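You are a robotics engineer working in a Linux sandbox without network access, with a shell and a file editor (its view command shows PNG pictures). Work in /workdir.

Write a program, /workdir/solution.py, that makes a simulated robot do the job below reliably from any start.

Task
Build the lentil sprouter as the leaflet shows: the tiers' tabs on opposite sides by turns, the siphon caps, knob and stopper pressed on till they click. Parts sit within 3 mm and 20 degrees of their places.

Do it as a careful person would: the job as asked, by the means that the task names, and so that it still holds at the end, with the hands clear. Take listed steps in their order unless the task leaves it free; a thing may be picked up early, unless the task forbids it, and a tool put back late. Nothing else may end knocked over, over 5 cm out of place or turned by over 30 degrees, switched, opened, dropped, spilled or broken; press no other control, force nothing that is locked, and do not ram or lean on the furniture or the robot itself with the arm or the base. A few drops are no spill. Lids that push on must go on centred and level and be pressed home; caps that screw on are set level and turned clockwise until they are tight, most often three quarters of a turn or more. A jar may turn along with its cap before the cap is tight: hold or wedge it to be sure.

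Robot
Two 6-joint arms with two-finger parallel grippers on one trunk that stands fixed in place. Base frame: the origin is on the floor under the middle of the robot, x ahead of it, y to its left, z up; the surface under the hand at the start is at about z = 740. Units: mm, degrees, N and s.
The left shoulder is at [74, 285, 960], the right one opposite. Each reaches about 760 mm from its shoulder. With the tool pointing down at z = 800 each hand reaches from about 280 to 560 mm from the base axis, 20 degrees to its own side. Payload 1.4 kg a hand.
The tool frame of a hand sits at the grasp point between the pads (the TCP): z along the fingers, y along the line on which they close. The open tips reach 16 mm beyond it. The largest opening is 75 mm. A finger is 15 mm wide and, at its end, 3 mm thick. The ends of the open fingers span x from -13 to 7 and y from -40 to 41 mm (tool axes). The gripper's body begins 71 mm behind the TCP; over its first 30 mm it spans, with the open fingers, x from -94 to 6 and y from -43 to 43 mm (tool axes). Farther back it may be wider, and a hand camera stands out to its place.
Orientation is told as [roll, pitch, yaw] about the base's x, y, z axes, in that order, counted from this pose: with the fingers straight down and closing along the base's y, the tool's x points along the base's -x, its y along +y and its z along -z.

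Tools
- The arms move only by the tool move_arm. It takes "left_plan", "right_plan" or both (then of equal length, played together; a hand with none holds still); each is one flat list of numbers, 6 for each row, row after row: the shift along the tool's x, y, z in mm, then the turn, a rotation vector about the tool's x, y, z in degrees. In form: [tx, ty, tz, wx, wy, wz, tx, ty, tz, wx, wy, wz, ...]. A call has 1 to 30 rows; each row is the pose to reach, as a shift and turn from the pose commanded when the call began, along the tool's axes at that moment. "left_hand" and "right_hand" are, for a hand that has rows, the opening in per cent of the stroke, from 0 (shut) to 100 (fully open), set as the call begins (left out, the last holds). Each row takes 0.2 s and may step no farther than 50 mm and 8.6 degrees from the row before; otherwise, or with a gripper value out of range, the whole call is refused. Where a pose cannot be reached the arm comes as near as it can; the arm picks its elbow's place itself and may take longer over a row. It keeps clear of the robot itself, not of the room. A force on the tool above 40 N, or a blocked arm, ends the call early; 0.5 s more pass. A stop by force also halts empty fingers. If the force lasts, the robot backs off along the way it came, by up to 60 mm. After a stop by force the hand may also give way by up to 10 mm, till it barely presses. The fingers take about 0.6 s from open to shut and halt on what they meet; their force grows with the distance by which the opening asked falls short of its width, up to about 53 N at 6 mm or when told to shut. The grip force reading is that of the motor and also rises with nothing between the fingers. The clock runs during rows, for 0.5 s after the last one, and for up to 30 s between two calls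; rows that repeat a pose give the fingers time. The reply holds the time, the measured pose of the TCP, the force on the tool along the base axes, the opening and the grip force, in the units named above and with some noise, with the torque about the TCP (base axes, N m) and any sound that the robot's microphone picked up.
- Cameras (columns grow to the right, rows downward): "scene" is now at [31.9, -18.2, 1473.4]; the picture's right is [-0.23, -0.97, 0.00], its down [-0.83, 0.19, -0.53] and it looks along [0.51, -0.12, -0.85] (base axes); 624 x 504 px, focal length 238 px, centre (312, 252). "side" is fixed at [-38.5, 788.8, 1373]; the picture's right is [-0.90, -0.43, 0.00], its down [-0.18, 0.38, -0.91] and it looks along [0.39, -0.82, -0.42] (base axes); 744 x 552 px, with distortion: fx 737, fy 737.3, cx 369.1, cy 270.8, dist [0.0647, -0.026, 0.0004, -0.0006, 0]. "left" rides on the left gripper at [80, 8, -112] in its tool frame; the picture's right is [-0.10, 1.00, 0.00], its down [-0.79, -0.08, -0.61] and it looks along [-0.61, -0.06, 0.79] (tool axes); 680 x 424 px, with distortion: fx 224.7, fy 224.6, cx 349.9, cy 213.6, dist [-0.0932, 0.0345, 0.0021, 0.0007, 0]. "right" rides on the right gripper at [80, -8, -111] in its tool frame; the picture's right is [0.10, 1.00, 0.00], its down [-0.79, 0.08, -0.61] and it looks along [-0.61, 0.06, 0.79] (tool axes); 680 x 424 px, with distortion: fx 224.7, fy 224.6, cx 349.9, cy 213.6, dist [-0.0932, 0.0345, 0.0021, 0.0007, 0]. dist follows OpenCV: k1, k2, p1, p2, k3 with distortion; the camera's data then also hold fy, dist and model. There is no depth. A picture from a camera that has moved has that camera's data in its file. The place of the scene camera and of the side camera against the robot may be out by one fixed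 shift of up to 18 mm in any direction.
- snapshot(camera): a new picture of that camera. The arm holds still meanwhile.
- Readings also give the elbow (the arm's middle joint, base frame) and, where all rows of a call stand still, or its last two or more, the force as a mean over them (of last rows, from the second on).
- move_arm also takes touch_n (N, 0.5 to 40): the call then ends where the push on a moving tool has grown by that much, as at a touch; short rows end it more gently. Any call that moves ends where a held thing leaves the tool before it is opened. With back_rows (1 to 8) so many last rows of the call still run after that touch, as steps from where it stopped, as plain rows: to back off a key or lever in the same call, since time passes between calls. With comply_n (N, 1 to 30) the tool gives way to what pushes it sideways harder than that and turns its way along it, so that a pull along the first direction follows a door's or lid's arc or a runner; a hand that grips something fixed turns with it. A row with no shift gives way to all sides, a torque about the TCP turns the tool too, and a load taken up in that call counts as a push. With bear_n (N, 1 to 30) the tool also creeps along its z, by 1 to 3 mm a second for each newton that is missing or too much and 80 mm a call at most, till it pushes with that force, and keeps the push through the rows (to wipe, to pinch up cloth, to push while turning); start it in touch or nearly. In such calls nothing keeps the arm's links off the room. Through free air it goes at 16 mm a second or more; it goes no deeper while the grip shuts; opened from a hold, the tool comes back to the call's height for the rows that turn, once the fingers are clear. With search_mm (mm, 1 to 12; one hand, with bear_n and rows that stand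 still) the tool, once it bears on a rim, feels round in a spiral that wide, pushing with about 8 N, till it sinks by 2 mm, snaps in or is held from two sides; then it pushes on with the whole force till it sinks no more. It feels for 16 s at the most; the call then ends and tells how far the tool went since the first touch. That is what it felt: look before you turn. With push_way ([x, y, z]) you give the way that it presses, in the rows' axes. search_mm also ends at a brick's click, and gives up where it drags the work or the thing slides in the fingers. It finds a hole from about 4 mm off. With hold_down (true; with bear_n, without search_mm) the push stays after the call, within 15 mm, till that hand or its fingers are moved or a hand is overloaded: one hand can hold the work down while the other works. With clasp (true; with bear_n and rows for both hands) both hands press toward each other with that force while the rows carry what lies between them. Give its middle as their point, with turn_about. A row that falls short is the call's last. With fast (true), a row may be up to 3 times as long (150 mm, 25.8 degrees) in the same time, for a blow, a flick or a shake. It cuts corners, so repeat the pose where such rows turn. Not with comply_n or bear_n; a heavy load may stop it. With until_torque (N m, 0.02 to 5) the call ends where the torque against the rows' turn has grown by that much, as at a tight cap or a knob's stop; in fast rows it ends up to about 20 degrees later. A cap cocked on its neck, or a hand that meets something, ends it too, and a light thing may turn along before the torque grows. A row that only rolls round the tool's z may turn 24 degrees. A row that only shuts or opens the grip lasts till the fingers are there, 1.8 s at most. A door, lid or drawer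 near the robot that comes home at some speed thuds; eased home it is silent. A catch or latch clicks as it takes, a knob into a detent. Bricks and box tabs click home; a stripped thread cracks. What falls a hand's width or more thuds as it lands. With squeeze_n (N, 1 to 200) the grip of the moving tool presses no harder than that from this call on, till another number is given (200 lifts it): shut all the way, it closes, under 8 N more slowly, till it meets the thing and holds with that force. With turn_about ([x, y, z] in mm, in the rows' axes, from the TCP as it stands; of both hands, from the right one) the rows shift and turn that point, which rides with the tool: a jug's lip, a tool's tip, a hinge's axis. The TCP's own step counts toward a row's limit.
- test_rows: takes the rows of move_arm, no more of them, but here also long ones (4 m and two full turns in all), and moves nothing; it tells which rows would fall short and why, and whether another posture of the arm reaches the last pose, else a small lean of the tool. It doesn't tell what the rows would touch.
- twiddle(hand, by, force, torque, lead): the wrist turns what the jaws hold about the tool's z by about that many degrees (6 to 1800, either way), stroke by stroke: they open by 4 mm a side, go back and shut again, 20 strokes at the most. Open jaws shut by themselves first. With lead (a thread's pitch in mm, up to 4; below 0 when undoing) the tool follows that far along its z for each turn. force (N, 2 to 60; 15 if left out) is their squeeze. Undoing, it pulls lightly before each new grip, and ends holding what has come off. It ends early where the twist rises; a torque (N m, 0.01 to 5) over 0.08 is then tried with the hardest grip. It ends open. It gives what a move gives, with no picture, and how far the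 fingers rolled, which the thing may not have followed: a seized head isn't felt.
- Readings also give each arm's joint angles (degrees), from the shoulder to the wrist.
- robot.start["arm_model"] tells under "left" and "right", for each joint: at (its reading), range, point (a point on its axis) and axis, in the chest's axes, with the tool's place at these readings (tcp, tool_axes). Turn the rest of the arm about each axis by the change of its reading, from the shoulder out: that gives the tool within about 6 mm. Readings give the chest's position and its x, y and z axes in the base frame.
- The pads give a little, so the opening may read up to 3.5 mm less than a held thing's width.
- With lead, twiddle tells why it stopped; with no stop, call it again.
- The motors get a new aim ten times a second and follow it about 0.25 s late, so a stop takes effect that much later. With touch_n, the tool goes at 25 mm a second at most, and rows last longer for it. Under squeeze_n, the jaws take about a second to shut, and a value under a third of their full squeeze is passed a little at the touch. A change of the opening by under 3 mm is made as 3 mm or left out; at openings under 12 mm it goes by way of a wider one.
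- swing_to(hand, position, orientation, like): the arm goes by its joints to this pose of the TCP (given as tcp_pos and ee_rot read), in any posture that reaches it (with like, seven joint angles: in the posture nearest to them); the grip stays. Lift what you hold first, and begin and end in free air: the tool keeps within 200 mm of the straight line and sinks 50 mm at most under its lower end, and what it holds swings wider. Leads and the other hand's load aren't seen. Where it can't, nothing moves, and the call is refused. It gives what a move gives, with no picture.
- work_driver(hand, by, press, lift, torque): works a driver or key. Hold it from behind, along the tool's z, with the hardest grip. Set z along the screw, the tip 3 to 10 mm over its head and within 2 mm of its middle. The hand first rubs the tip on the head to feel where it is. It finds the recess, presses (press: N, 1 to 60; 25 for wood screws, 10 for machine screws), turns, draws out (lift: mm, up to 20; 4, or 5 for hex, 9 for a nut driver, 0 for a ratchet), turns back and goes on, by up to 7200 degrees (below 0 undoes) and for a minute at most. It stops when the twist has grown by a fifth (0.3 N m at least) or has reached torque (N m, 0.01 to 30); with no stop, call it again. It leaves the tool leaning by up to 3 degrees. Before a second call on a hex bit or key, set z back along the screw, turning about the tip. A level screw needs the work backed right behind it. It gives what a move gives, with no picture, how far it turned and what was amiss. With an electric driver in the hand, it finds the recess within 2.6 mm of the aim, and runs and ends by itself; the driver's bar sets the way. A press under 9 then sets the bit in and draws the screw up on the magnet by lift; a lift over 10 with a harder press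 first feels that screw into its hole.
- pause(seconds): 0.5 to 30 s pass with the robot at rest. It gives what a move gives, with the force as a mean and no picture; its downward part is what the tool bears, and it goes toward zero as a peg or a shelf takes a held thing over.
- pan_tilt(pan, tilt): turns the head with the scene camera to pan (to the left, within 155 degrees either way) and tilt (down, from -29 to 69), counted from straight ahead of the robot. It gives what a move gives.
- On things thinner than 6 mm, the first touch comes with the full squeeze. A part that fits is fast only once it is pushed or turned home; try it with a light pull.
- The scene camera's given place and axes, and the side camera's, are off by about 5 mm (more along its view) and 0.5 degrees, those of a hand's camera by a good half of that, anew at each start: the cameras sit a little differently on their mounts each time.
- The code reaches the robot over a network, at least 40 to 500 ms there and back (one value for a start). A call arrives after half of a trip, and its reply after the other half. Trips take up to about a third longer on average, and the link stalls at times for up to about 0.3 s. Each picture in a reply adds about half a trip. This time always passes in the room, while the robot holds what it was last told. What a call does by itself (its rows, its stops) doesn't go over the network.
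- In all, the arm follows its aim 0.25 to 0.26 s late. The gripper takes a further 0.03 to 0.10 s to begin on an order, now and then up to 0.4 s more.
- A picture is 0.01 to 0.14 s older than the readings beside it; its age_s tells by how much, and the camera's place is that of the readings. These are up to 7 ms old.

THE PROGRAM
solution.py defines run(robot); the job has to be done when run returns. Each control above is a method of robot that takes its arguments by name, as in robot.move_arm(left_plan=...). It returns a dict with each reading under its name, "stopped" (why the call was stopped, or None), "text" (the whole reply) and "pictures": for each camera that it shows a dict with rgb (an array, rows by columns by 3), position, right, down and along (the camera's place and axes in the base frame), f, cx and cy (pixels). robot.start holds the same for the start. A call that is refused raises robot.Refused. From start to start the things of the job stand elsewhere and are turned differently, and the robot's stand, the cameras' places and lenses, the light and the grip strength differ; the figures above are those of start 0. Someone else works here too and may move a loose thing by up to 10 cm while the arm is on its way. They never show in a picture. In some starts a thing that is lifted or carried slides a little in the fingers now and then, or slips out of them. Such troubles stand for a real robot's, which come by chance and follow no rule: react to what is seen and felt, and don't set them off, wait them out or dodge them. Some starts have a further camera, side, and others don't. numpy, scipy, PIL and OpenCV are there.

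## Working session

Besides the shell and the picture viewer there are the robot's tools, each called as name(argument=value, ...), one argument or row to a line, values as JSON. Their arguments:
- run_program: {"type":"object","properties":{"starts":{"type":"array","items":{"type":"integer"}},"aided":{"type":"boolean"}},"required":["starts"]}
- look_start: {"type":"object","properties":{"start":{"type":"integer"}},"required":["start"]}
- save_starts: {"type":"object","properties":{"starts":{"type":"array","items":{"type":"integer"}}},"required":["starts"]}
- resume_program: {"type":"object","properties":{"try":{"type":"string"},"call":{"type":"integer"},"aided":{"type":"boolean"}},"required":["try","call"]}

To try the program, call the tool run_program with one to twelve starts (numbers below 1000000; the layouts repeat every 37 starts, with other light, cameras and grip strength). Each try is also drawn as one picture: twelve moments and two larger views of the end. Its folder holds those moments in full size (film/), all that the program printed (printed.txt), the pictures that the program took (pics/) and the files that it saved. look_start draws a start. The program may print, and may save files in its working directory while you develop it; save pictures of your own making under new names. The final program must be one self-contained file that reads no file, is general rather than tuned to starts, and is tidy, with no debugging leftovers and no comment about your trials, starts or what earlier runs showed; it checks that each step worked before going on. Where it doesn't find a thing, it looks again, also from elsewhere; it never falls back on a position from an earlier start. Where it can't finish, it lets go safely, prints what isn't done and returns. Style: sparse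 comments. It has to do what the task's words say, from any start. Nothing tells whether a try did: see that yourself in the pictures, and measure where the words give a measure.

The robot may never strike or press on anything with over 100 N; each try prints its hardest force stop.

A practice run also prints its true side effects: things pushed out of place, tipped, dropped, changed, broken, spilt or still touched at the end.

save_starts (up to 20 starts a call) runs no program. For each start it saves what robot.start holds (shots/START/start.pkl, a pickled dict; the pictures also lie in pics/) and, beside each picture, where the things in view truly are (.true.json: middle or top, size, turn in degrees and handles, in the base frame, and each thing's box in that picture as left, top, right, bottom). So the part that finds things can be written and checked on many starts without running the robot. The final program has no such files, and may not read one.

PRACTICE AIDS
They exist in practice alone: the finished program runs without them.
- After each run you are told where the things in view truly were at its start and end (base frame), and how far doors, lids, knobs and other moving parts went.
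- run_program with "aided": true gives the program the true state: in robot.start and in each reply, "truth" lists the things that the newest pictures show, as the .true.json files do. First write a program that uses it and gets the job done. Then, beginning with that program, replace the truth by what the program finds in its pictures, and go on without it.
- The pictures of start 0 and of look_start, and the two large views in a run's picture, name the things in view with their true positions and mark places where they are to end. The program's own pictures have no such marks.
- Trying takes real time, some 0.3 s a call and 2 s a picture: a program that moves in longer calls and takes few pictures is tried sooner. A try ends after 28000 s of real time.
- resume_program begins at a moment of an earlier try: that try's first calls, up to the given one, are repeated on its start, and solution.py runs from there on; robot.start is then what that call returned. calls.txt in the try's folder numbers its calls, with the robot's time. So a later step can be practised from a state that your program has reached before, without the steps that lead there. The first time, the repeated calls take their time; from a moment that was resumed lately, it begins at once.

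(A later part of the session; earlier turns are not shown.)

run_program(
  starts=[219,5003,20417,77777,131072,250001,314159,424242,555555,700001,867530,999983],
  aided=false,
)

```text
start 219: the program ran to its end; ended at 739 s after 428 calls; force stops 0; side effects: none; picture: runs/054_start219/film.png
truly, at the start (base frame, mm): sprouter catch bowl middle [499.0, -109.0, 765.0], turned -80.0 degrees; green sprouting tier middle [540.0, -290.0, 761.0], turned -9.0 degrees; yellow sprouting tier middle [359.0, 132.0, 761.0], turned 57.0 degrees; orange sprouting tier middle [533.0, 66.0, 761.0], turned 11.0 degrees; sprouter lid middle [364.0, -361.0, 752.0], turned 145.0 degrees; siphon cap middle [375.0, -184.0, 749.0], turned 103.0 degrees; siphon cap middle [390.0, -6.0, 749.0], turned -46.0 degrees; siphon cap middle [288.0, -82.0, 749.0], turned -145.0 degrees; wooden lid knob middle [320.0, -10.0, 754.0], turned 119.0 degrees; filler stopper middle [273.0, 9.0, 752.0], turned 122.0 degrees; vent cap middle [307.0, 259.0, 748.0], turned -89.0 degrees; hand wheel middle [497.0, 257.0, 752.0], turned -89.0 degrees; stuffer crosshead middle [402.0, 320.0, 751.0], turned -85.0 degrees; wing nut middle [310.0, 399.0, 750.0], turned -59.0 degrees; stuffer piston middle [541.0, 352.0, 822.0], turned -149.0 degrees
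truly, at the end (base frame, mm): sprouter catch bowl middle [499.0, -109.0, 765.0], turned -80.0 degrees; green sprouting tier middle [498.0, -118.0, 805.0], turned -90.0 degrees; yellow sprouting tier middle [497.0, -98.0, 841.0], turned 93.0 degrees; orange sprouting tier middle [499.0, -117.0, 877.0], turned -83.0 degrees; sprouter lid middle [499.0, -106.0, 904.0], turned -83.0 degrees; siphon cap middle [498.0, -132.0, 805.0], turned 95.0 degrees; siphon cap middle [497.0, -84.0, 841.0], turned 73.0 degrees; siphon cap middle [501.0, -131.0, 877.0], turned 65.0 degrees; wooden lid knob middle [499.0, -106.0, 916.0], turned -135.0 degrees; filler stopper middle [503.0, -141.0, 915.0], turned 110.0 degrees; wing nut middle [309.0, 484.0, 750.0], turned -119.0 degrees; wing nut middle [310.0, 399.0, 750.0], turned -59.0 degrees; stuffing nozzle middle [339.0, 584.0, 751.0], turned -89.0 degrees; vent cap middle [307.0, 259.0, 748.0], turned -89.0 degrees; stuffer crosshead middle [402.0, 320.0, 751.0], turned -85.0 degrees; stuffer stand middle [500.0, 512.0, 824.0], turned -89.0 degrees
The sprouter is built.

start 5003: the program ran to its end; ended at 689 s after 458 calls; force stops 0; side effects: none; picture: runs/054_start5003/film.png
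truly, at the start (base frame, mm): sprouter catch bowl middle [570.0, -209.0, 765.0], turned -118.0 degrees; green sprouting tier middle [546.0, -402.0, 761.0], turned -20.0 degrees; yellow sprouting tier middle [373.0, -39.0, 761.0], turned -136.0 degrees; orange sprouting tier middle [593.0, -6.0, 761.0], turned 48.0 degrees; sprouter lid middle [345.0, -451.0, 752.0], turned -25.0 degrees; siphon cap middle [404.0, -144.0, 749.0], turned -137.0 degrees; siphon cap middle [350.0, -221.0, 749.0], turned -144.0 degrees; siphon cap middle [443.0, -187.0, 749.0], turned 112.0 degrees; wooden lid knob middle [332.0, -139.0, 754.0], turned 114.0 degrees; filler stopper middle [341.0, -286.0, 752.0], turned 150.0 degrees; vent cap middle [343.0, 153.0, 748.0], turned -89.0 degrees; stuffer crosshead middle [437.0, 214.0, 751.0], turned -85.0 degrees; hand wheel middle [533.0, 151.0, 752.0], turned -89.0 degrees; wing nut middle [346.0, 293.0, 750.0], turned -59.0 degrees; stuffer piston middle [576.0, 246.0, 822.0], turned -149.0 degrees; wing nut middle [345.0, 378.0, 750.0], turned -119.0 degrees
truly, at the end (base frame, mm): sprouter catch bowl middle [570.0, -209.0, 765.0], turned -118.0 degrees; green sprouting tier middle [569.0, -220.0, 805.0], turned -92.0 degrees; yellow sprouting tier middle [569.0, -201.0, 841.0], turned 90.0 degrees; orange sprouting tier middle [570.0, -220.0, 877.0], turned -86.0 degrees; sprouter lid middle [570.0, -210.0, 904.0], turned -88.0 degrees; siphon cap middle [569.0, -187.0, 841.0], turned -159.0 degrees; siphon cap middle [571.0, -234.0, 877.0], turned -169.0 degrees; siphon cap middle [569.0, -234.0, 805.0], turned -122.0 degrees; wooden lid knob middle [570.0, -210.0, 916.0], turned -145.0 degrees; filler stopper middle [571.0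, -245.0, 915.0], turned -86.0 degrees; wing nut middle [345.0, 378.0, 750.0], turned -119.0 degrees; stuffing nozzle middle [374.0, 478.0, 751.0], turned -89.0 degrees; wing nut middle [346.0, 293.0, 750.0], turned -59.0 degrees; piston seal middle [436.0, 604.0, 745.0], turned -89.0 degrees; vent cap middle [343.0, 153.0, 748.0], turned -89.0 degrees
The sprouter is built.

start 20417: the program ran to its end; ended at 605 s after 411 calls; force stops 0; side effects: none; picture: runs/054_start20417/film.png
truly, at the start (base frame, mm): sprouter catch bowl middle [508.0, -118.0, 765.0], turned -89.0 degrees; green sprouting tier middle [540.0, -290.0, 761.0], turned -9.0 degrees; yellow sprouting tier middle [353.0, 117.0, 761.0], turned 82.0 degrees; orange sprouting tier middle [526.0, 65.0, 761.0], turned 33.0 degrees; sprouter lid middle [372.0, -372.0, 752.0], turned -19.0 degrees; siphon cap middle [430.0, -11.0, 749.0], turned -70.0 degrees; siphon cap middle [409.0, -215.0, 751.0], turned -91.0 degrees; siphon cap middle [346.0, -203.0, 751.0], turned -87.0 degrees; wooden lid knob middle [357.0, -55.0, 754.0], turned -125.0 degrees; filler stopper middle [332.0, -151.0, 752.0], turned 170.0 degrees; vent cap middle [307.0, 259.0, 748.0], turned -89.0 degrees; hand wheel middle [497.0, 257.0, 752.0], turned -89.0 degrees; stuffer crosshead middle [402.0, 320.0, 751.0], turned -85.0 degrees; wing nut middle [310.0, 399.0, 750.0], turned -59.0 degrees
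truly, at the end (base frame, mm): sprouter catch bowl middle [508.0, -118.0, 765.0], turned -89.0 degrees; green sprouting tier middle [508.0, -129.0, 805.0], turned -91.0 degrees; yellow sprouting tier middle [508.0, -110.0, 841.0], turned 90.0 degrees; orange sprouting tier middle [510.0, -129.0, 877.0], turned -88.0 degrees; sprouter lid middle [509.0, -120.0, 904.0], turned -88.0 degrees; siphon cap middle [507.0, -143.0, 805.0], turned 104.0 degrees; siphon cap middle [508.0, -96.0, 841.0], turned 59.0 degrees; siphon cap middle [510.0, -143.0, 877.0], turned 63.0 degrees; wooden lid knob middle [509.0, -120.0, 916.0], turned -23.0 degrees; filler stopper middle [510.0, -155.0, 915.0], turned -68.0 degrees; wing nut middle [309.0, 484.0, 750.0], turned -119.0 degrees; wing nut middle [310.0, 399.0, 750.0], turned -59.0 degrees; stuffing nozzle middle [339.0, 584.0, 751.0], turned -89.0 degrees; vent cap middle [307.0, 259.0, 748.0], turned -89.0 degrees; stuffer crosshead middle [402.0, 320.0, 751.0], turned -85.0 degrees; stuffer stand middle [500.0, 512.0, 824.0], turned -89.0 degrees
The sprouter is built.

start 77777: the program ran to its end; ended at 716 s after 415 calls; force stops 0; side effects: none; picture: runs/054_start77777/film.png
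truly, at the start (base frame, mm): sprouter catch bowl middle [508.0, -189.0, 765.0], turned -89.0 degrees; green sprouting tier middle [540.0, -360.0, 761.0], turned -9.0 degrees; yellow sprouting tier middle [367.0, 39.0, 761.0], turned 49.0 degrees; orange sprouting tier middle [533.0, -13.0, 761.0], turned 29.0 degrees; sprouter lid middle [366.0, -381.0, 752.0], turned -69.0 degrees; siphon cap middle [368.0, -132.0, 749.0], turned -97.0 degrees; siphon cap middle [341.0, -223.0, 749.0], turned -52.0 degrees; siphon cap middle [436.0, -291.0, 751.0], turned -102.0 degrees; wooden lid knob middle [287.0, -79.0, 754.0], turned 59.0 degrees; filler stopper middle [285.0, -168.0, 752.0], turned 62.0 degrees; vent cap middle [307.0, 188.0, 748.0], turned -89.0 degrees; stuffer crosshead middle [402.0, 250.0, 751.0], turned -85.0 degrees; hand wheel middle [497.0, 186.0, 752.0], turned -89.0 degrees; wing nut middle [310.0, 328.0, 750.0], turned -59.0 degrees; stuffer piston middle [541.0, 282.0, 822.0], turned -149.0 degrees
truly, at the end (base frame, mm): sprouter catch bowl middle [508.0, -189.0, 765.0], turned -89.0 degrees; green sprouting tier middle [509.0, -200.0, 805.0], turned -90.0 degrees; yellow sprouting tier middle [510.0, -180.0, 841.0], turned 90.0 degrees; orange sprouting tier middle [509.0, -200.0, 877.0], turned -88.0 degrees; sprouter lid middle [509.0, -189.0, 904.0], turned -88.0 degrees; siphon cap middle [509.0, -214.0, 805.0], turned -39.0 degrees; siphon cap middle [510.0, -214.0, 877.0], turned -93.0 degrees; siphon cap middle [510.0, -166.0, 841.0], turned -81.0 degrees; wooden lid knob middle [509.0, -189.0, 916.0], turned 51.0 degrees; filler stopper middle [510.0, -224.0, 915.0], turned 53.0 degrees; wing nut middle [309.0, 413.0, 750.0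], turned -119.0 degrees; wing nut middle [310.0, 328.0, 750.0], turned -59.0 degrees; stuffing nozzle middle [339.0, 514.0, 751.0], turned -89.0 degrees; vent cap middle [307.0, 188.0, 748.0], turned -89.0 degrees; piston seal middle [401.0, 640.0, 745.0], turned -89.0 degrees; stuffer crosshead middle [402.0, 250.0, 751.0], turned -85.0 degrees
Trouble: the siphon cap is not where it was.
The sprouter is built.

start 131072: the program ran to its end; ended at 990 s after 483 calls; force stops 0; side effects: none; picture: runs/054_start131072/film.png
truly, at the start (base frame, mm): sprouter catch bowl middle [529.0, -211.0, 765.0], turned -114.0 degrees; green sprouting tier middle [552.0, -419.0, 761.0], turned 131.0 degrees; yellow sprouting tier middle [368.0, 44.0, 761.0], turned 64.0 degrees; orange sprouting tier middle [535.0, -17.0, 761.0], turned 11.0 degrees; sprouter lid middle [344.0, -378.0, 752.0], turned 64.0 degrees; siphon cap middle [372.0, -255.0, 749.0], turned 178.0 degrees; siphon cap middle [398.0, -173.0, 751.0], turned -60.0 degrees; siphon cap middle [440.0, -149.0, 749.0], turned -122.0 degrees; wooden lid knob middle [291.0, -211.0, 754.0], turned 174.0 degrees; filler stopper middle [285.0, -115.0, 752.0], turned 67.0 degrees; vent cap middle [307.0, 188.0, 748.0], turned -89.0 degrees; stuffer crosshead middle [401.0, 250.0, 751.0], turned -85.0 degrees; hand wheel middle [497.0, 186.0, 752.0], turned -89.0 degrees; wing nut middle [310.0, 328.0, 750.0], turned -59.0 degrees; stuffer piston middle [541.0, 282.0, 822.0], turned -149.0 degrees
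truly, at the end (base frame, mm): sprouter catch bowl middle [529.0, -211.0, 765.0], turned -114.0 degrees; green sprouting tier middle [530.0, -220.0, 805.0], turned -87.0 degrees; yellow sprouting tier middle [528.0, -201.0, 841.0], turned 93.0 degrees; orange sprouting tier middle [529.0, -222.0, 877.0], turned -86.0 degrees; sprouter lid middle [529.0, -211.0, 904.0], turned -86.0 degrees; siphon cap middle [527.0, -187.0, 841.0], turned 103.0 degrees; siphon cap middle [530.0, -236.0, 877.0], turned 14.0 degrees; siphon cap middle [531.0, -234.0, 805.0], turned -68.0 degrees; wooden lid knob middle [529.0, -211.0, 916.0], turned -63.0 degrees; filler stopper middle [532.0, -246.0, 915.0], turned 49.0 degrees; wing nut middle [309.0, 413.0, 750.0], turned -119.0 degrees; wing nut middle [310.0, 328.0, 750.0], turned -59.0 degrees; stuffing nozzle middle [339.0, 514.0, 751.0], turned -89.0 degrees; vent cap middle [307.0, 188.0, 748.0], turned -89.0 degrees; piston seal middle [401.0, 640.0, 745.0], turned -89.0 degrees; stuffer crosshead middle [401.0, 250.0, 751.0], turned -85.0 degrees
Trouble: the siphon cap slipped out of the fingers.
The sprouter is built.

start 250001: the program ran to its end; ended at 959 s after 526 calls; force stops 0; side effects: none; picture: runs/054_start250001/film.png
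truly, at the start (base frame, mm): sprouter catch bowl middle [507.0, -263.0, 765.0], turned -112.0 degrees; green sprouting tier middle [540.0, -431.0, 761.0], turned -9.0 degrees; yellow sprouting tier middle [379.0, -12.0, 761.0], turned -144.0 degrees; orange sprouting tier middle [535.0, -88.0, 761.0], turned 11.0 degrees; sprouter lid middle [360.0, -513.0, 752.0], turned -32.0 degrees; siphon cap middle [359.0, -143.0, 749.0], turned -128.0 degrees; siphon cap middle [371.0, -302.0, 749.0], turned 70.0 degrees; siphon cap middle [449.0, -356.0, 749.0], turned 71.0 degrees; wooden lid knob middle [299.0, -120.0, 754.0], turned -76.0 degrees; filler stopper middle [317.0, -406.0, 752.0], turned -108.0 degrees; vent cap middle [307.0, 117.0, 748.0], turned -89.0 degrees; stuffer crosshead middle [402.0, 179.0, 751.0], turned -85.0 degrees; hand wheel middle [497.0, 115.0, 752.0], turned -89.0 degrees; wing nut middle [310.0, 258.0, 750.0], turned -59.0 degrees; stuffer piston middle [541.0, 211.0, 822.0], turned -149.0 degrees; wing nut middle [309.0, 343.0, 750.0], turned -119.0 degrees
truly, at the end (base frame, mm): sprouter catch bowl middle [507.0, -263.0, 765.0], turned -112.0 degrees; green sprouting tier middle [507.0, -274.0, 805.0], turned -90.0 degrees; yellow sprouting tier middle [507.0, -255.0, 841.0], turned 91.0 degrees; orange sprouting tier middle [507.0, -274.0, 877.0], turned -90.0 degrees; sprouter lid middle [507.0, -263.0, 904.0], turned -90.0 degrees; siphon cap middle [508.0, -288.0, 877.0], turned -102.0 degrees; siphon cap middle [507.0, -241.0, 841.0], turned -47.0 degrees; siphon cap middle [507.0, -288.0, 805.0], turned -177.0 degrees; wooden lid knob middle [507.0, -263.0, 916.0], turned 35.0 degrees; filler stopper middle [507.0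, -298.0, 915.0], turned 61.0 degrees; stuffing nozzle middle [339.0, 443.0, 751.0], turned -89.0 degrees; wing nut middle [309.0, 343.0, 750.0], turned -119.0 degrees; wing nut middle [310.0, 258.0, 750.0], turned -59.0 degrees; piston seal middle [401.0, 569.0, 745.0], turned -89.0 degrees
Trouble: the siphon cap is not where it was.
Trouble: the siphon cap slipped out of the fingers.
The sprouter is built.

start 314159: the program ran to its end; ended at 797 s after 459 calls; force stops 0; side effects: none; picture: runs/054_start314159/film.png
truly, at the start (base frame, mm): sprouter catch bowl middle [507.0, -263.0, 765.0], turned -112.0 degrees; green sprouting tier middle [540.0, -431.0, 761.0], turned -9.0 degrees; yellow sprouting tier middle [379.0, -12.0, 761.0], turned -144.0 degrees; orange sprouting tier middle [535.0, -87.0, 761.0], turned 11.0 degrees; sprouter lid middle [360.0, -513.0, 752.0], turned -32.0 degrees; siphon cap middle [359.0, -143.0, 749.0], turned -128.0 degrees; siphon cap middle [371.0, -302.0, 749.0], turned 70.0 degrees; siphon cap middle [449.0, -356.0, 749.0], turned 71.0 degrees; wooden lid knob middle [299.0, -120.0, 754.0], turned -76.0 degrees; filler stopper middle [317.0, -406.0, 752.0], turned -108.0 degrees; wing nut middle [309.0, 343.0, 750.0], turned -119.0 degrees; stuffing nozzle middle [339.0, 443.0, 751.0], turned -89.0 degrees; wing nut middle [310.0, 258.0, 750.0], turned -59.0 degrees; stuffer stand middle [500.0, 370.0, 824.0], turned -89.0 degrees; stuffer crosshead middle [401.0, 179.0, 751.0], turned -85.0 degrees; stuffer piston middle [541.0, 211.0, 822.0], turned -149.0 degrees
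truly, at the end (base frame, mm): sprouter catch bowl middle [418.0, -229.0, 765.0], turned -112.0 degrees; green sprouting tier middle [419.0, -239.0, 805.0], turned -87.0 degrees; yellow sprouting tier middle [419.0, -220.0, 841.0], turned 93.0 degrees; orange sprouting tier middle [420.0, -241.0, 877.0], turned -86.0 degrees; sprouter lid middle [419.0, -230.0, 904.0], turned -86.0 degrees; siphon cap middle [420.0, -253.0, 805.0], turned -70.0 degrees; siphon cap middle [421.0, -255.0, 877.0], turned -67.0 degrees; siphon cap middle [418.0, -206.0, 841.0], turned 154.0 degrees; wooden lid knob middle [419.0, -230.0, 916.0], turned 48.0 degrees; filler stopper middle [421.0, -265.0, 915.0], turned 76.0 degrees; stuffing nozzle middle [339.0, 443.0, 751.0], turned -89.0 degrees; wing nut middle [309.0, 343.0, 750.0], turned -119.0 degrees; wing nut middle [310.0, 258.0, 750.0], turned -59.0 degrees; piston seal middle [401.0, 569.0, 745.0], turned -89.0 degrees
Trouble: the siphon cap slipped out of the fingers.
The sprouter is built.

start 424242: the program ran to its end; ended at 660 s after 422 calls; force stops 0; side effects: none; picture: runs/054_start424242/film.png
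truly, at the start (base frame, mm): sprouter catch bowl middle [579.0, -189.0, 765.0], turned -89.0 degrees; green sprouting tier middle [611.0, -360.0, 761.0], turned -9.0 degrees; yellow sprouting tier middle [421.0, 60.0, 761.0], turned 37.0 degrees; orange sprouting tier middle [596.0, -20.0, 761.0], turned 43.0 degrees; sprouter lid middle [411.0, -418.0, 752.0], turned 179.0 degrees; siphon cap middle [459.0, -108.0, 749.0], turned -150.0 degrees; siphon cap middle [442.0, -198.0, 751.0], turned -67.0 degrees; siphon cap middle [413.0, -152.0, 749.0], turned 29.0 degrees; wooden lid knob middle [353.0, -78.0, 754.0], turned -6.0 degrees; filler stopper middle [425.0, -259.0, 752.0], turned 23.0 degrees; vent cap middle [378.0, 188.0, 748.0], turned -89.0 degrees; stuffer crosshead middle [472.0, 250.0, 751.0], turned -85.0 degrees; wing nut middle [381.0, 328.0, 750.0], turned -59.0 degrees; hand wheel middle [568.0, 186.0, 752.0], turned -89.0 degrees
truly, at the end (base frame, mm): sprouter catch bowl middle [521.0, -244.0, 765.0], turned -90.0 degrees; green sprouting tier middle [522.0, -255.0, 805.0], turned -90.0 degrees; yellow sprouting tier middle [523.0, -236.0, 841.0], turned 90.0 degrees; orange sprouting tier middle [524.0, -256.0, 877.0], turned -89.0 degrees; sprouter lid middle [523.0, -247.0, 904.0], turned -91.0 degrees; siphon cap middle [524.0, -270.0, 877.0], turned -100.0 degrees; siphon cap middle [522.0, -269.0, 805.0], turned -89.0 degrees; siphon cap middle [522.0, -222.0, 841.0], turned -87.0 degrees; wooden lid knob middle [523.0, -247.0, 916.0], turned 104.0 degrees; filler stopper middle [523.0, -282.0, 915.0], turned 3.0 degrees; wing nut middle [380.0, 413.0, 750.0], turned -119.0 degrees; wing nut middle [381.0, 328.0, 750.0],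 turned -59.0 degrees; stuffing nozzle middle [410.0, 514.0, 751.0], turned -89.0 degrees; vent cap middle [378.0, 188.0, 748.0], turned -89.0 degrees
The sprouter is built.

start 555555: the program ran to its end; ended at 802 s after 427 calls; force stops 0; side effects: none; picture: runs/054_start555555/film.png
truly, at the start (base frame, mm): sprouter catch bowl middle [579.0, -189.0, 765.0], turned -89.0 degrees; green sprouting tier middle [611.0, -360.0, 761.0], turned -9.0 degrees; yellow sprouting tier middle [421.0, 60.0, 761.0], turned 37.0 degrees; orange sprouting tier middle [596.0, -20.0, 761.0], turned 43.0 degrees; sprouter lid middle [411.0, -418.0, 752.0], turned 179.0 degrees; siphon cap middle [459.0, -108.0, 749.0], turned -150.0 degrees; siphon cap middle [442.0, -198.0, 751.0], turned -67.0 degrees; siphon cap middle [413.0, -152.0, 749.0], turned 29.0 degrees; wooden lid knob middle [353.0, -78.0, 754.0], turned -6.0 degrees; filler stopper middle [425.0, -259.0, 752.0], turned 23.0 degrees; vent cap middle [378.0, 188.0, 748.0], turned -89.0 degrees; stuffer crosshead middle [472.0, 250.0, 751.0], turned -85.0 degrees; wing nut middle [381.0, 328.0, 750.0], turned -59.0 degrees; hand wheel middle [568.0, 186.0, 752.0], turned -89.0 degrees
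truly, at the end (base frame, mm): sprouter catch bowl middle [522.0, -238.0, 765.0], turned -89.0 degrees; green sprouting tier middle [523.0, -247.0, 805.0], turned -90.0 degrees; yellow sprouting tier middle [523.0, -227.0, 841.0], turned 89.0 degrees; orange sprouting tier middle [523.0, -246.0, 877.0], turned -90.0 degrees; sprouter lid middle [522.0, -236.0, 904.0], turned -89.0 degrees; siphon cap middle [523.0, -260.0, 877.0], turned -140.0 degrees; siphon cap middle [523.0, -261.0, 805.0], turned -107.0 degrees; siphon cap middle [523.0, -213.0, 841.0], turned -82.0 degrees; wooden lid knob middle [522.0, -236.0, 916.0], turned 105.0 degrees; filler stopper middle [523.0, -271.0, 915.0], turned 43.0 degrees; wing nut middle [380.0, 413.0, 750.0], turned -119.0 degrees; wing nut middle [381.0, 328.0, 750.0], turned -59.0 degrees; stuffing nozzle middle [410.0, 514.0, 751.0], turned -89.0 degrees; vent cap middle [378.0, 188.0, 748.0], turned -89.0 degrees
The sprouter is built.

start 700001: the program ran to its end; ended at 792 s after 417 calls; force stops 0; side effects: none; picture: runs/054_start700001/film.png
truly, at the start (base frame, mm): sprouter catch bowl middle [648.0, -192.0, 765.0], turned -102.0 degrees; green sprouting tier middle [682.0, -360.0, 761.0], turned -9.0 degrees; yellow sprouting tier middle [496.0, 26.0, 761.0], turned 45.0 degrees; orange sprouting tier middle [677.0, -17.0, 761.0], turned 11.0 degrees; sprouter lid middle [499.0, -420.0, 752.0], turned -58.0 degrees; siphon cap middle [561.0, -76.0, 749.0], turned -52.0 degrees; siphon cap middle [500.0, -121.0, 751.0], turned -113.0 degrees; siphon cap middle [537.0, -143.0, 749.0], turned 60.0 degrees; wooden lid knob middle [447.0, -158.0, 754.0], turned 30.0 degrees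; filler stopper middle [552.0, -328.0, 752.0], turned -123.0 degrees; vent cap middle [449.0, 188.0, 748.0], turned -89.0 degrees; stuffer crosshead middle [543.0, 250.0, 751.0], turned -85.0 degrees; wing nut middle [452.0, 328.0, 750.0], turned -59.0 degrees
truly, at the end (base frame, mm): sprouter catch bowl middle [614.0, -223.0, 765.0], turned -101.0 degrees; green sprouting tier middle [613.0, -233.0, 805.0], turned -92.0 degrees; yellow sprouting tier middle [614.0, -214.0, 841.0], turned 87.0 degrees; orange sprouting tier middle [615.0, -233.0, 877.0], turned -88.0 degrees; sprouter lid middle [614.0, -223.0, 904.0], turned -91.0 degrees; siphon cap middle [615.0, -200.0, 841.0], turned -141.0 degrees; siphon cap middle [615.0, -247.0, 877.0], turned -88.0 degrees; siphon cap middle [612.0, -247.0, 805.0], turned -62.0 degrees; wooden lid knob middle [614.0, -223.0, 916.0], turned 139.0 degrees; filler stopper middle [613.0, -258.0, 915.0], turned -95.0 degrees; wing nut middle [451.0, 413.0, 750.0], turned -119.0 degrees; wing nut middle [452.0, 328.0, 750.0], turned -59.0 degrees; stuffing nozzle middle [480.0, 514.0, 751.0], turned -89.0 degrees
The sprouter is built.

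start 867530: the program ran to its end; ended at 555 s after 372 calls; force stops 0; side effects: none; picture: runs/054_start867530/film.png
truly, at the start (base frame, mm): sprouter catch bowl middle [508.0, -118.0, 765.0], turned -89.0 degrees; green sprouting tier middle [540.0, -290.0, 761.0], turned -9.0 degrees; yellow sprouting tier middle [382.0, 132.0, 761.0], turned 40.0 degrees; orange sprouting tier middle [536.0, 68.0, 761.0], turned 18.0 degrees; sprouter lid middle [333.0, -366.0, 752.0], turned 171.0 degrees; siphon cap middle [447.0, -5.0, 751.0], turned -111.0 degrees; siphon cap middle [381.0, -162.0, 751.0], turned -70.0 degrees; siphon cap middle [411.0, -224.0, 749.0], turned -152.0 degrees; wooden lid knob middle [310.0, -162.0, 754.0], turned 175.0 degrees; filler stopper middle [352.0, -234.0, 752.0], turned 55.0 degrees; vent cap middle [307.0, 259.0, 748.0], turned -89.0 degrees; hand wheel middle [497.0, 257.0, 752.0], turned -89.0 degrees; stuffer crosshead middle [402.0, 320.0, 751.0], turned -85.0 degrees; wing nut middle [310.0, 399.0, 750.0], turned -59.0 degrees
truly, at the end (base frame, mm): sprouter catch bowl middle [508.0, -118.0, 765.0], turned -89.0 degrees; green sprouting tier middle [509.0, -129.0, 805.0], turned -88.0 degrees; yellow sprouting tier middle [509.0, -110.0, 841.0], turned 93.0 degrees; orange sprouting tier middle [510.0, -129.0, 877.0], turned -83.0 degrees; sprouter lid middle [509.0, -119.0, 904.0], turned -84.0 degrees; siphon cap middle [508.0, -96.0, 841.0], turned -88.0 degrees; siphon cap middle [512.0, -143.0, 877.0], turned -144.0 degrees; siphon cap middle [509.0, -143.0, 805.0], turned 11.0 degrees; wooden lid knob middle [509.0, -119.0, 916.0], turned -68.0 degrees; filler stopper middle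 [512.0, -154.0, 915.0], turned -159.0 degrees; wing nut middle [309.0, 484.0, 750.0], turned -119.0 degrees; wing nut middle [310.0, 399.0, 750.0], turned -59.0 degrees; stuffing nozzle middle [339.0, 584.0, 751.0], turned -89.0 degrees; vent cap middle [307.0, 259.0, 748.0], turned -89.0 degrees; stuffer crosshead middle [402.0, 320.0, 751.0], turned -85.0 degrees; stuffer stand middle [500.0, 512.0, 824.0], turned -89.0 degrees
The sprouter is built.

start 999983: the program ran to its end; ended at 738 s after 431 calls; force stops 0; side effects: none; picture: runs/054_start999983/film.png
truly, at the start (base frame, mm): sprouter catch bowl middle [576.0, -261.0, 765.0], turned -106.0 degrees; green sprouting tier middle [611.0, -431.0, 761.0], turned -9.0 degrees; yellow sprouting tier middle [430.0, -61.0, 761.0], turned 72.0 degrees; orange sprouting tier middle [661.0, -8.0, 761.0], turned -134.0 degrees; sprouter lid middle [400.0, -403.0, 752.0], turned 143.0 degrees; siphon cap middle [518.0, -126.0, 749.0], turned 179.0 degrees; siphon cap middle [468.0, -230.0, 751.0], turned -99.0 degrees; siphon cap middle [451.0, -310.0, 749.0], turned -147.0 degrees; wooden lid knob middle [367.0, -180.0, 754.0], turned 149.0 degrees; filler stopper middle [356.0, -230.0, 752.0], turned -43.0 degrees; wing nut middle [380.0, 343.0, 750.0], turned -119.0 degrees; wing nut middle [381.0, 258.0, 750.0], turned -59.0 degrees; stuffing nozzle middle [410.0, 443.0, 751.0], turned -89.0 degrees; stuffer crosshead middle [472.0, 179.0, 751.0], turned -85.0 degrees; vent cap middle [378.0, 117.0, 748.0], turned -89.0 degrees; stuffer stand middle [570.0, 370.0, 824.0], turned -89.0 degrees
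truly, at the end (base frame, mm): sprouter catch bowl middle [576.0, -261.0, 765.0], turned -106.0 degrees; green sprouting tier middle [575.0, -272.0, 805.0], turned -91.0 degrees; yellow sprouting tier middle [576.0, -252.0, 841.0], turned 91.0 degrees; orange sprouting tier middle [576.0, -272.0, 877.0], turned -87.0 degrees; sprouter lid middle [576.0, -261.0, 904.0], turned -88.0 degrees; siphon cap middle [575.0, -238.0, 841.0], turned 10.0 degrees; siphon cap middle [576.0, -286.0, 877.0], turned -128.0 degrees; siphon cap middle [575.0, -286.0, 805.0], turned -1.0 degrees; wooden lid knob middle [576.0, -261.0, 916.0], turned -180.0 degrees; filler stopper middle [577.0, -296.0, 915.0], turned 58.0 degrees; wing nut middle [380.0, 343.0, 750.0], turned -119.0 degrees; stuffing nozzle middle [410.0, 443.0, 751.0], turned -89.0 degrees; wing nut middle [381.0, 258.0, 750.0], turned -59.0 degrees; piston seal middle [472.0, 569.0, 745.0], turned -89.0 degrees
Trouble: the siphon cap is not where it was.
The sprouter is built.
```

```bash
cd /workdir && cmp solution.py dev/final_v3.py && echo same && python -m py_compile solution.py && wc -l solution.py && grep -nE "open\(|pickle|imread|imwrite|truth|np\.load|np\.save" solution.py; sed -n 1,80p dev/meas.py; ls; ls -d */ | head -50
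```

```text
same
1990 solution.py
# rows: start | bowl x y | green, yellow, orange, lid: x y yaw | caps (green, yellow, orange) x y | knob x y | stopper x y
import sys, numpy as np
h=lambda a: np.array([np.cos(np.radians(a)),np.sin(np.radians(a))]); n=np.linalg.norm; w=lambda a:(a+180)%360-180
for line in sys.stdin:
    v=np.array(line.split(),float)
    if not len(v): continue
    bowl=v[1:3]; big=v[3:15].reshape(4,3); small=v[15:].reshape(5,2)
    axes=[bowl]+[b[:2]-(10*h(b[2]) if k<3 else 0) for k,b in enumerate(big)]
    step=max(n(a-b) for a,b in zip(axes,axes[1:])); off=max(n(a-bowl) for a in axes)
    yaw=max(abs(w(big[1,2]-big[0,2]-180)),abs(w(big[2,2]-big[1,2]-180)),abs(w(big[3,2]-big[2,2])))
    seats=[axes[k+1]+24*h(big[k,2]) for k in range(3)]+[axes[4],axes[4]+35*h(big[3,2])]
    print('%d: from part beneath %.1f mm, turn %.0f deg, small parts %.1f mm, from bowl axis %.1f mm'%(v[0],step,yaw,max(n(s-p) for s,p in zip(seats,small)),off))
__pycache__
dev
pics
runs
shots
solution.py
src
src_ctx11
src_ctx9
start0
__pycache__/
dev/
pics/
runs/
shots/
src/
src_ctx11/
src_ctx9/
start0/
```

```bash
cd /workdir && ls runs | tail -30; ls runs/054* | head -40; for d in runs/054*/; do ls $d; done | head -60
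```

```text
052_start191
052_start192
052_start193
052_start194
052_start195
052_start198
053_start206
053_start209
053_start210
053_start211
053_start212
053_start213
053_start214
053_start215
053_start216
053_start217
053_start218
053_start221
054_start131072
054_start20417
054_start219
054_start250001
054_start314159
054_start424242
054_start5003
054_start555555
054_start700001
054_start77777
054_start867530
054_start999983
runs/054_start131072:
calls.txt
film
film.png
pics
printed.txt
solution.py

runs/054_start20417:
calls.txt
film
film.png
pics
printed.txt
solution.py

runs/054_start219:
calls.txt
film
film.png
pics
printed.txt
solution.py

runs/054_start250001:
calls.txt
film
film.png
pics
printed.txt
solution.py

runs/054_start314159:
calls.txt
film
film.png
pics
printed.txt
solution.py

calls.txt
film
film.png
pics
printed.txt
solution.py
calls.txt
film
film.png
pics
printed.txt
solution.py
calls.txt
film
film.png
pics
printed.txt
solution.py
calls.txt
film
film.png
pics
printed.txt
solution.py
calls.txt
film
film.png
pics
printed.txt
solution.py
calls.txt
film
film.png
pics
printed.txt
solution.py
calls.txt
film
film.png
pics
printed.txt
solution.py
calls.txt
film
film.png
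pics
printed.txt
solution.py
calls.txt
film
film.png
pics
printed.txt
solution.py
calls.txt
film
film.png
pics
printed.txt
solution.py
```

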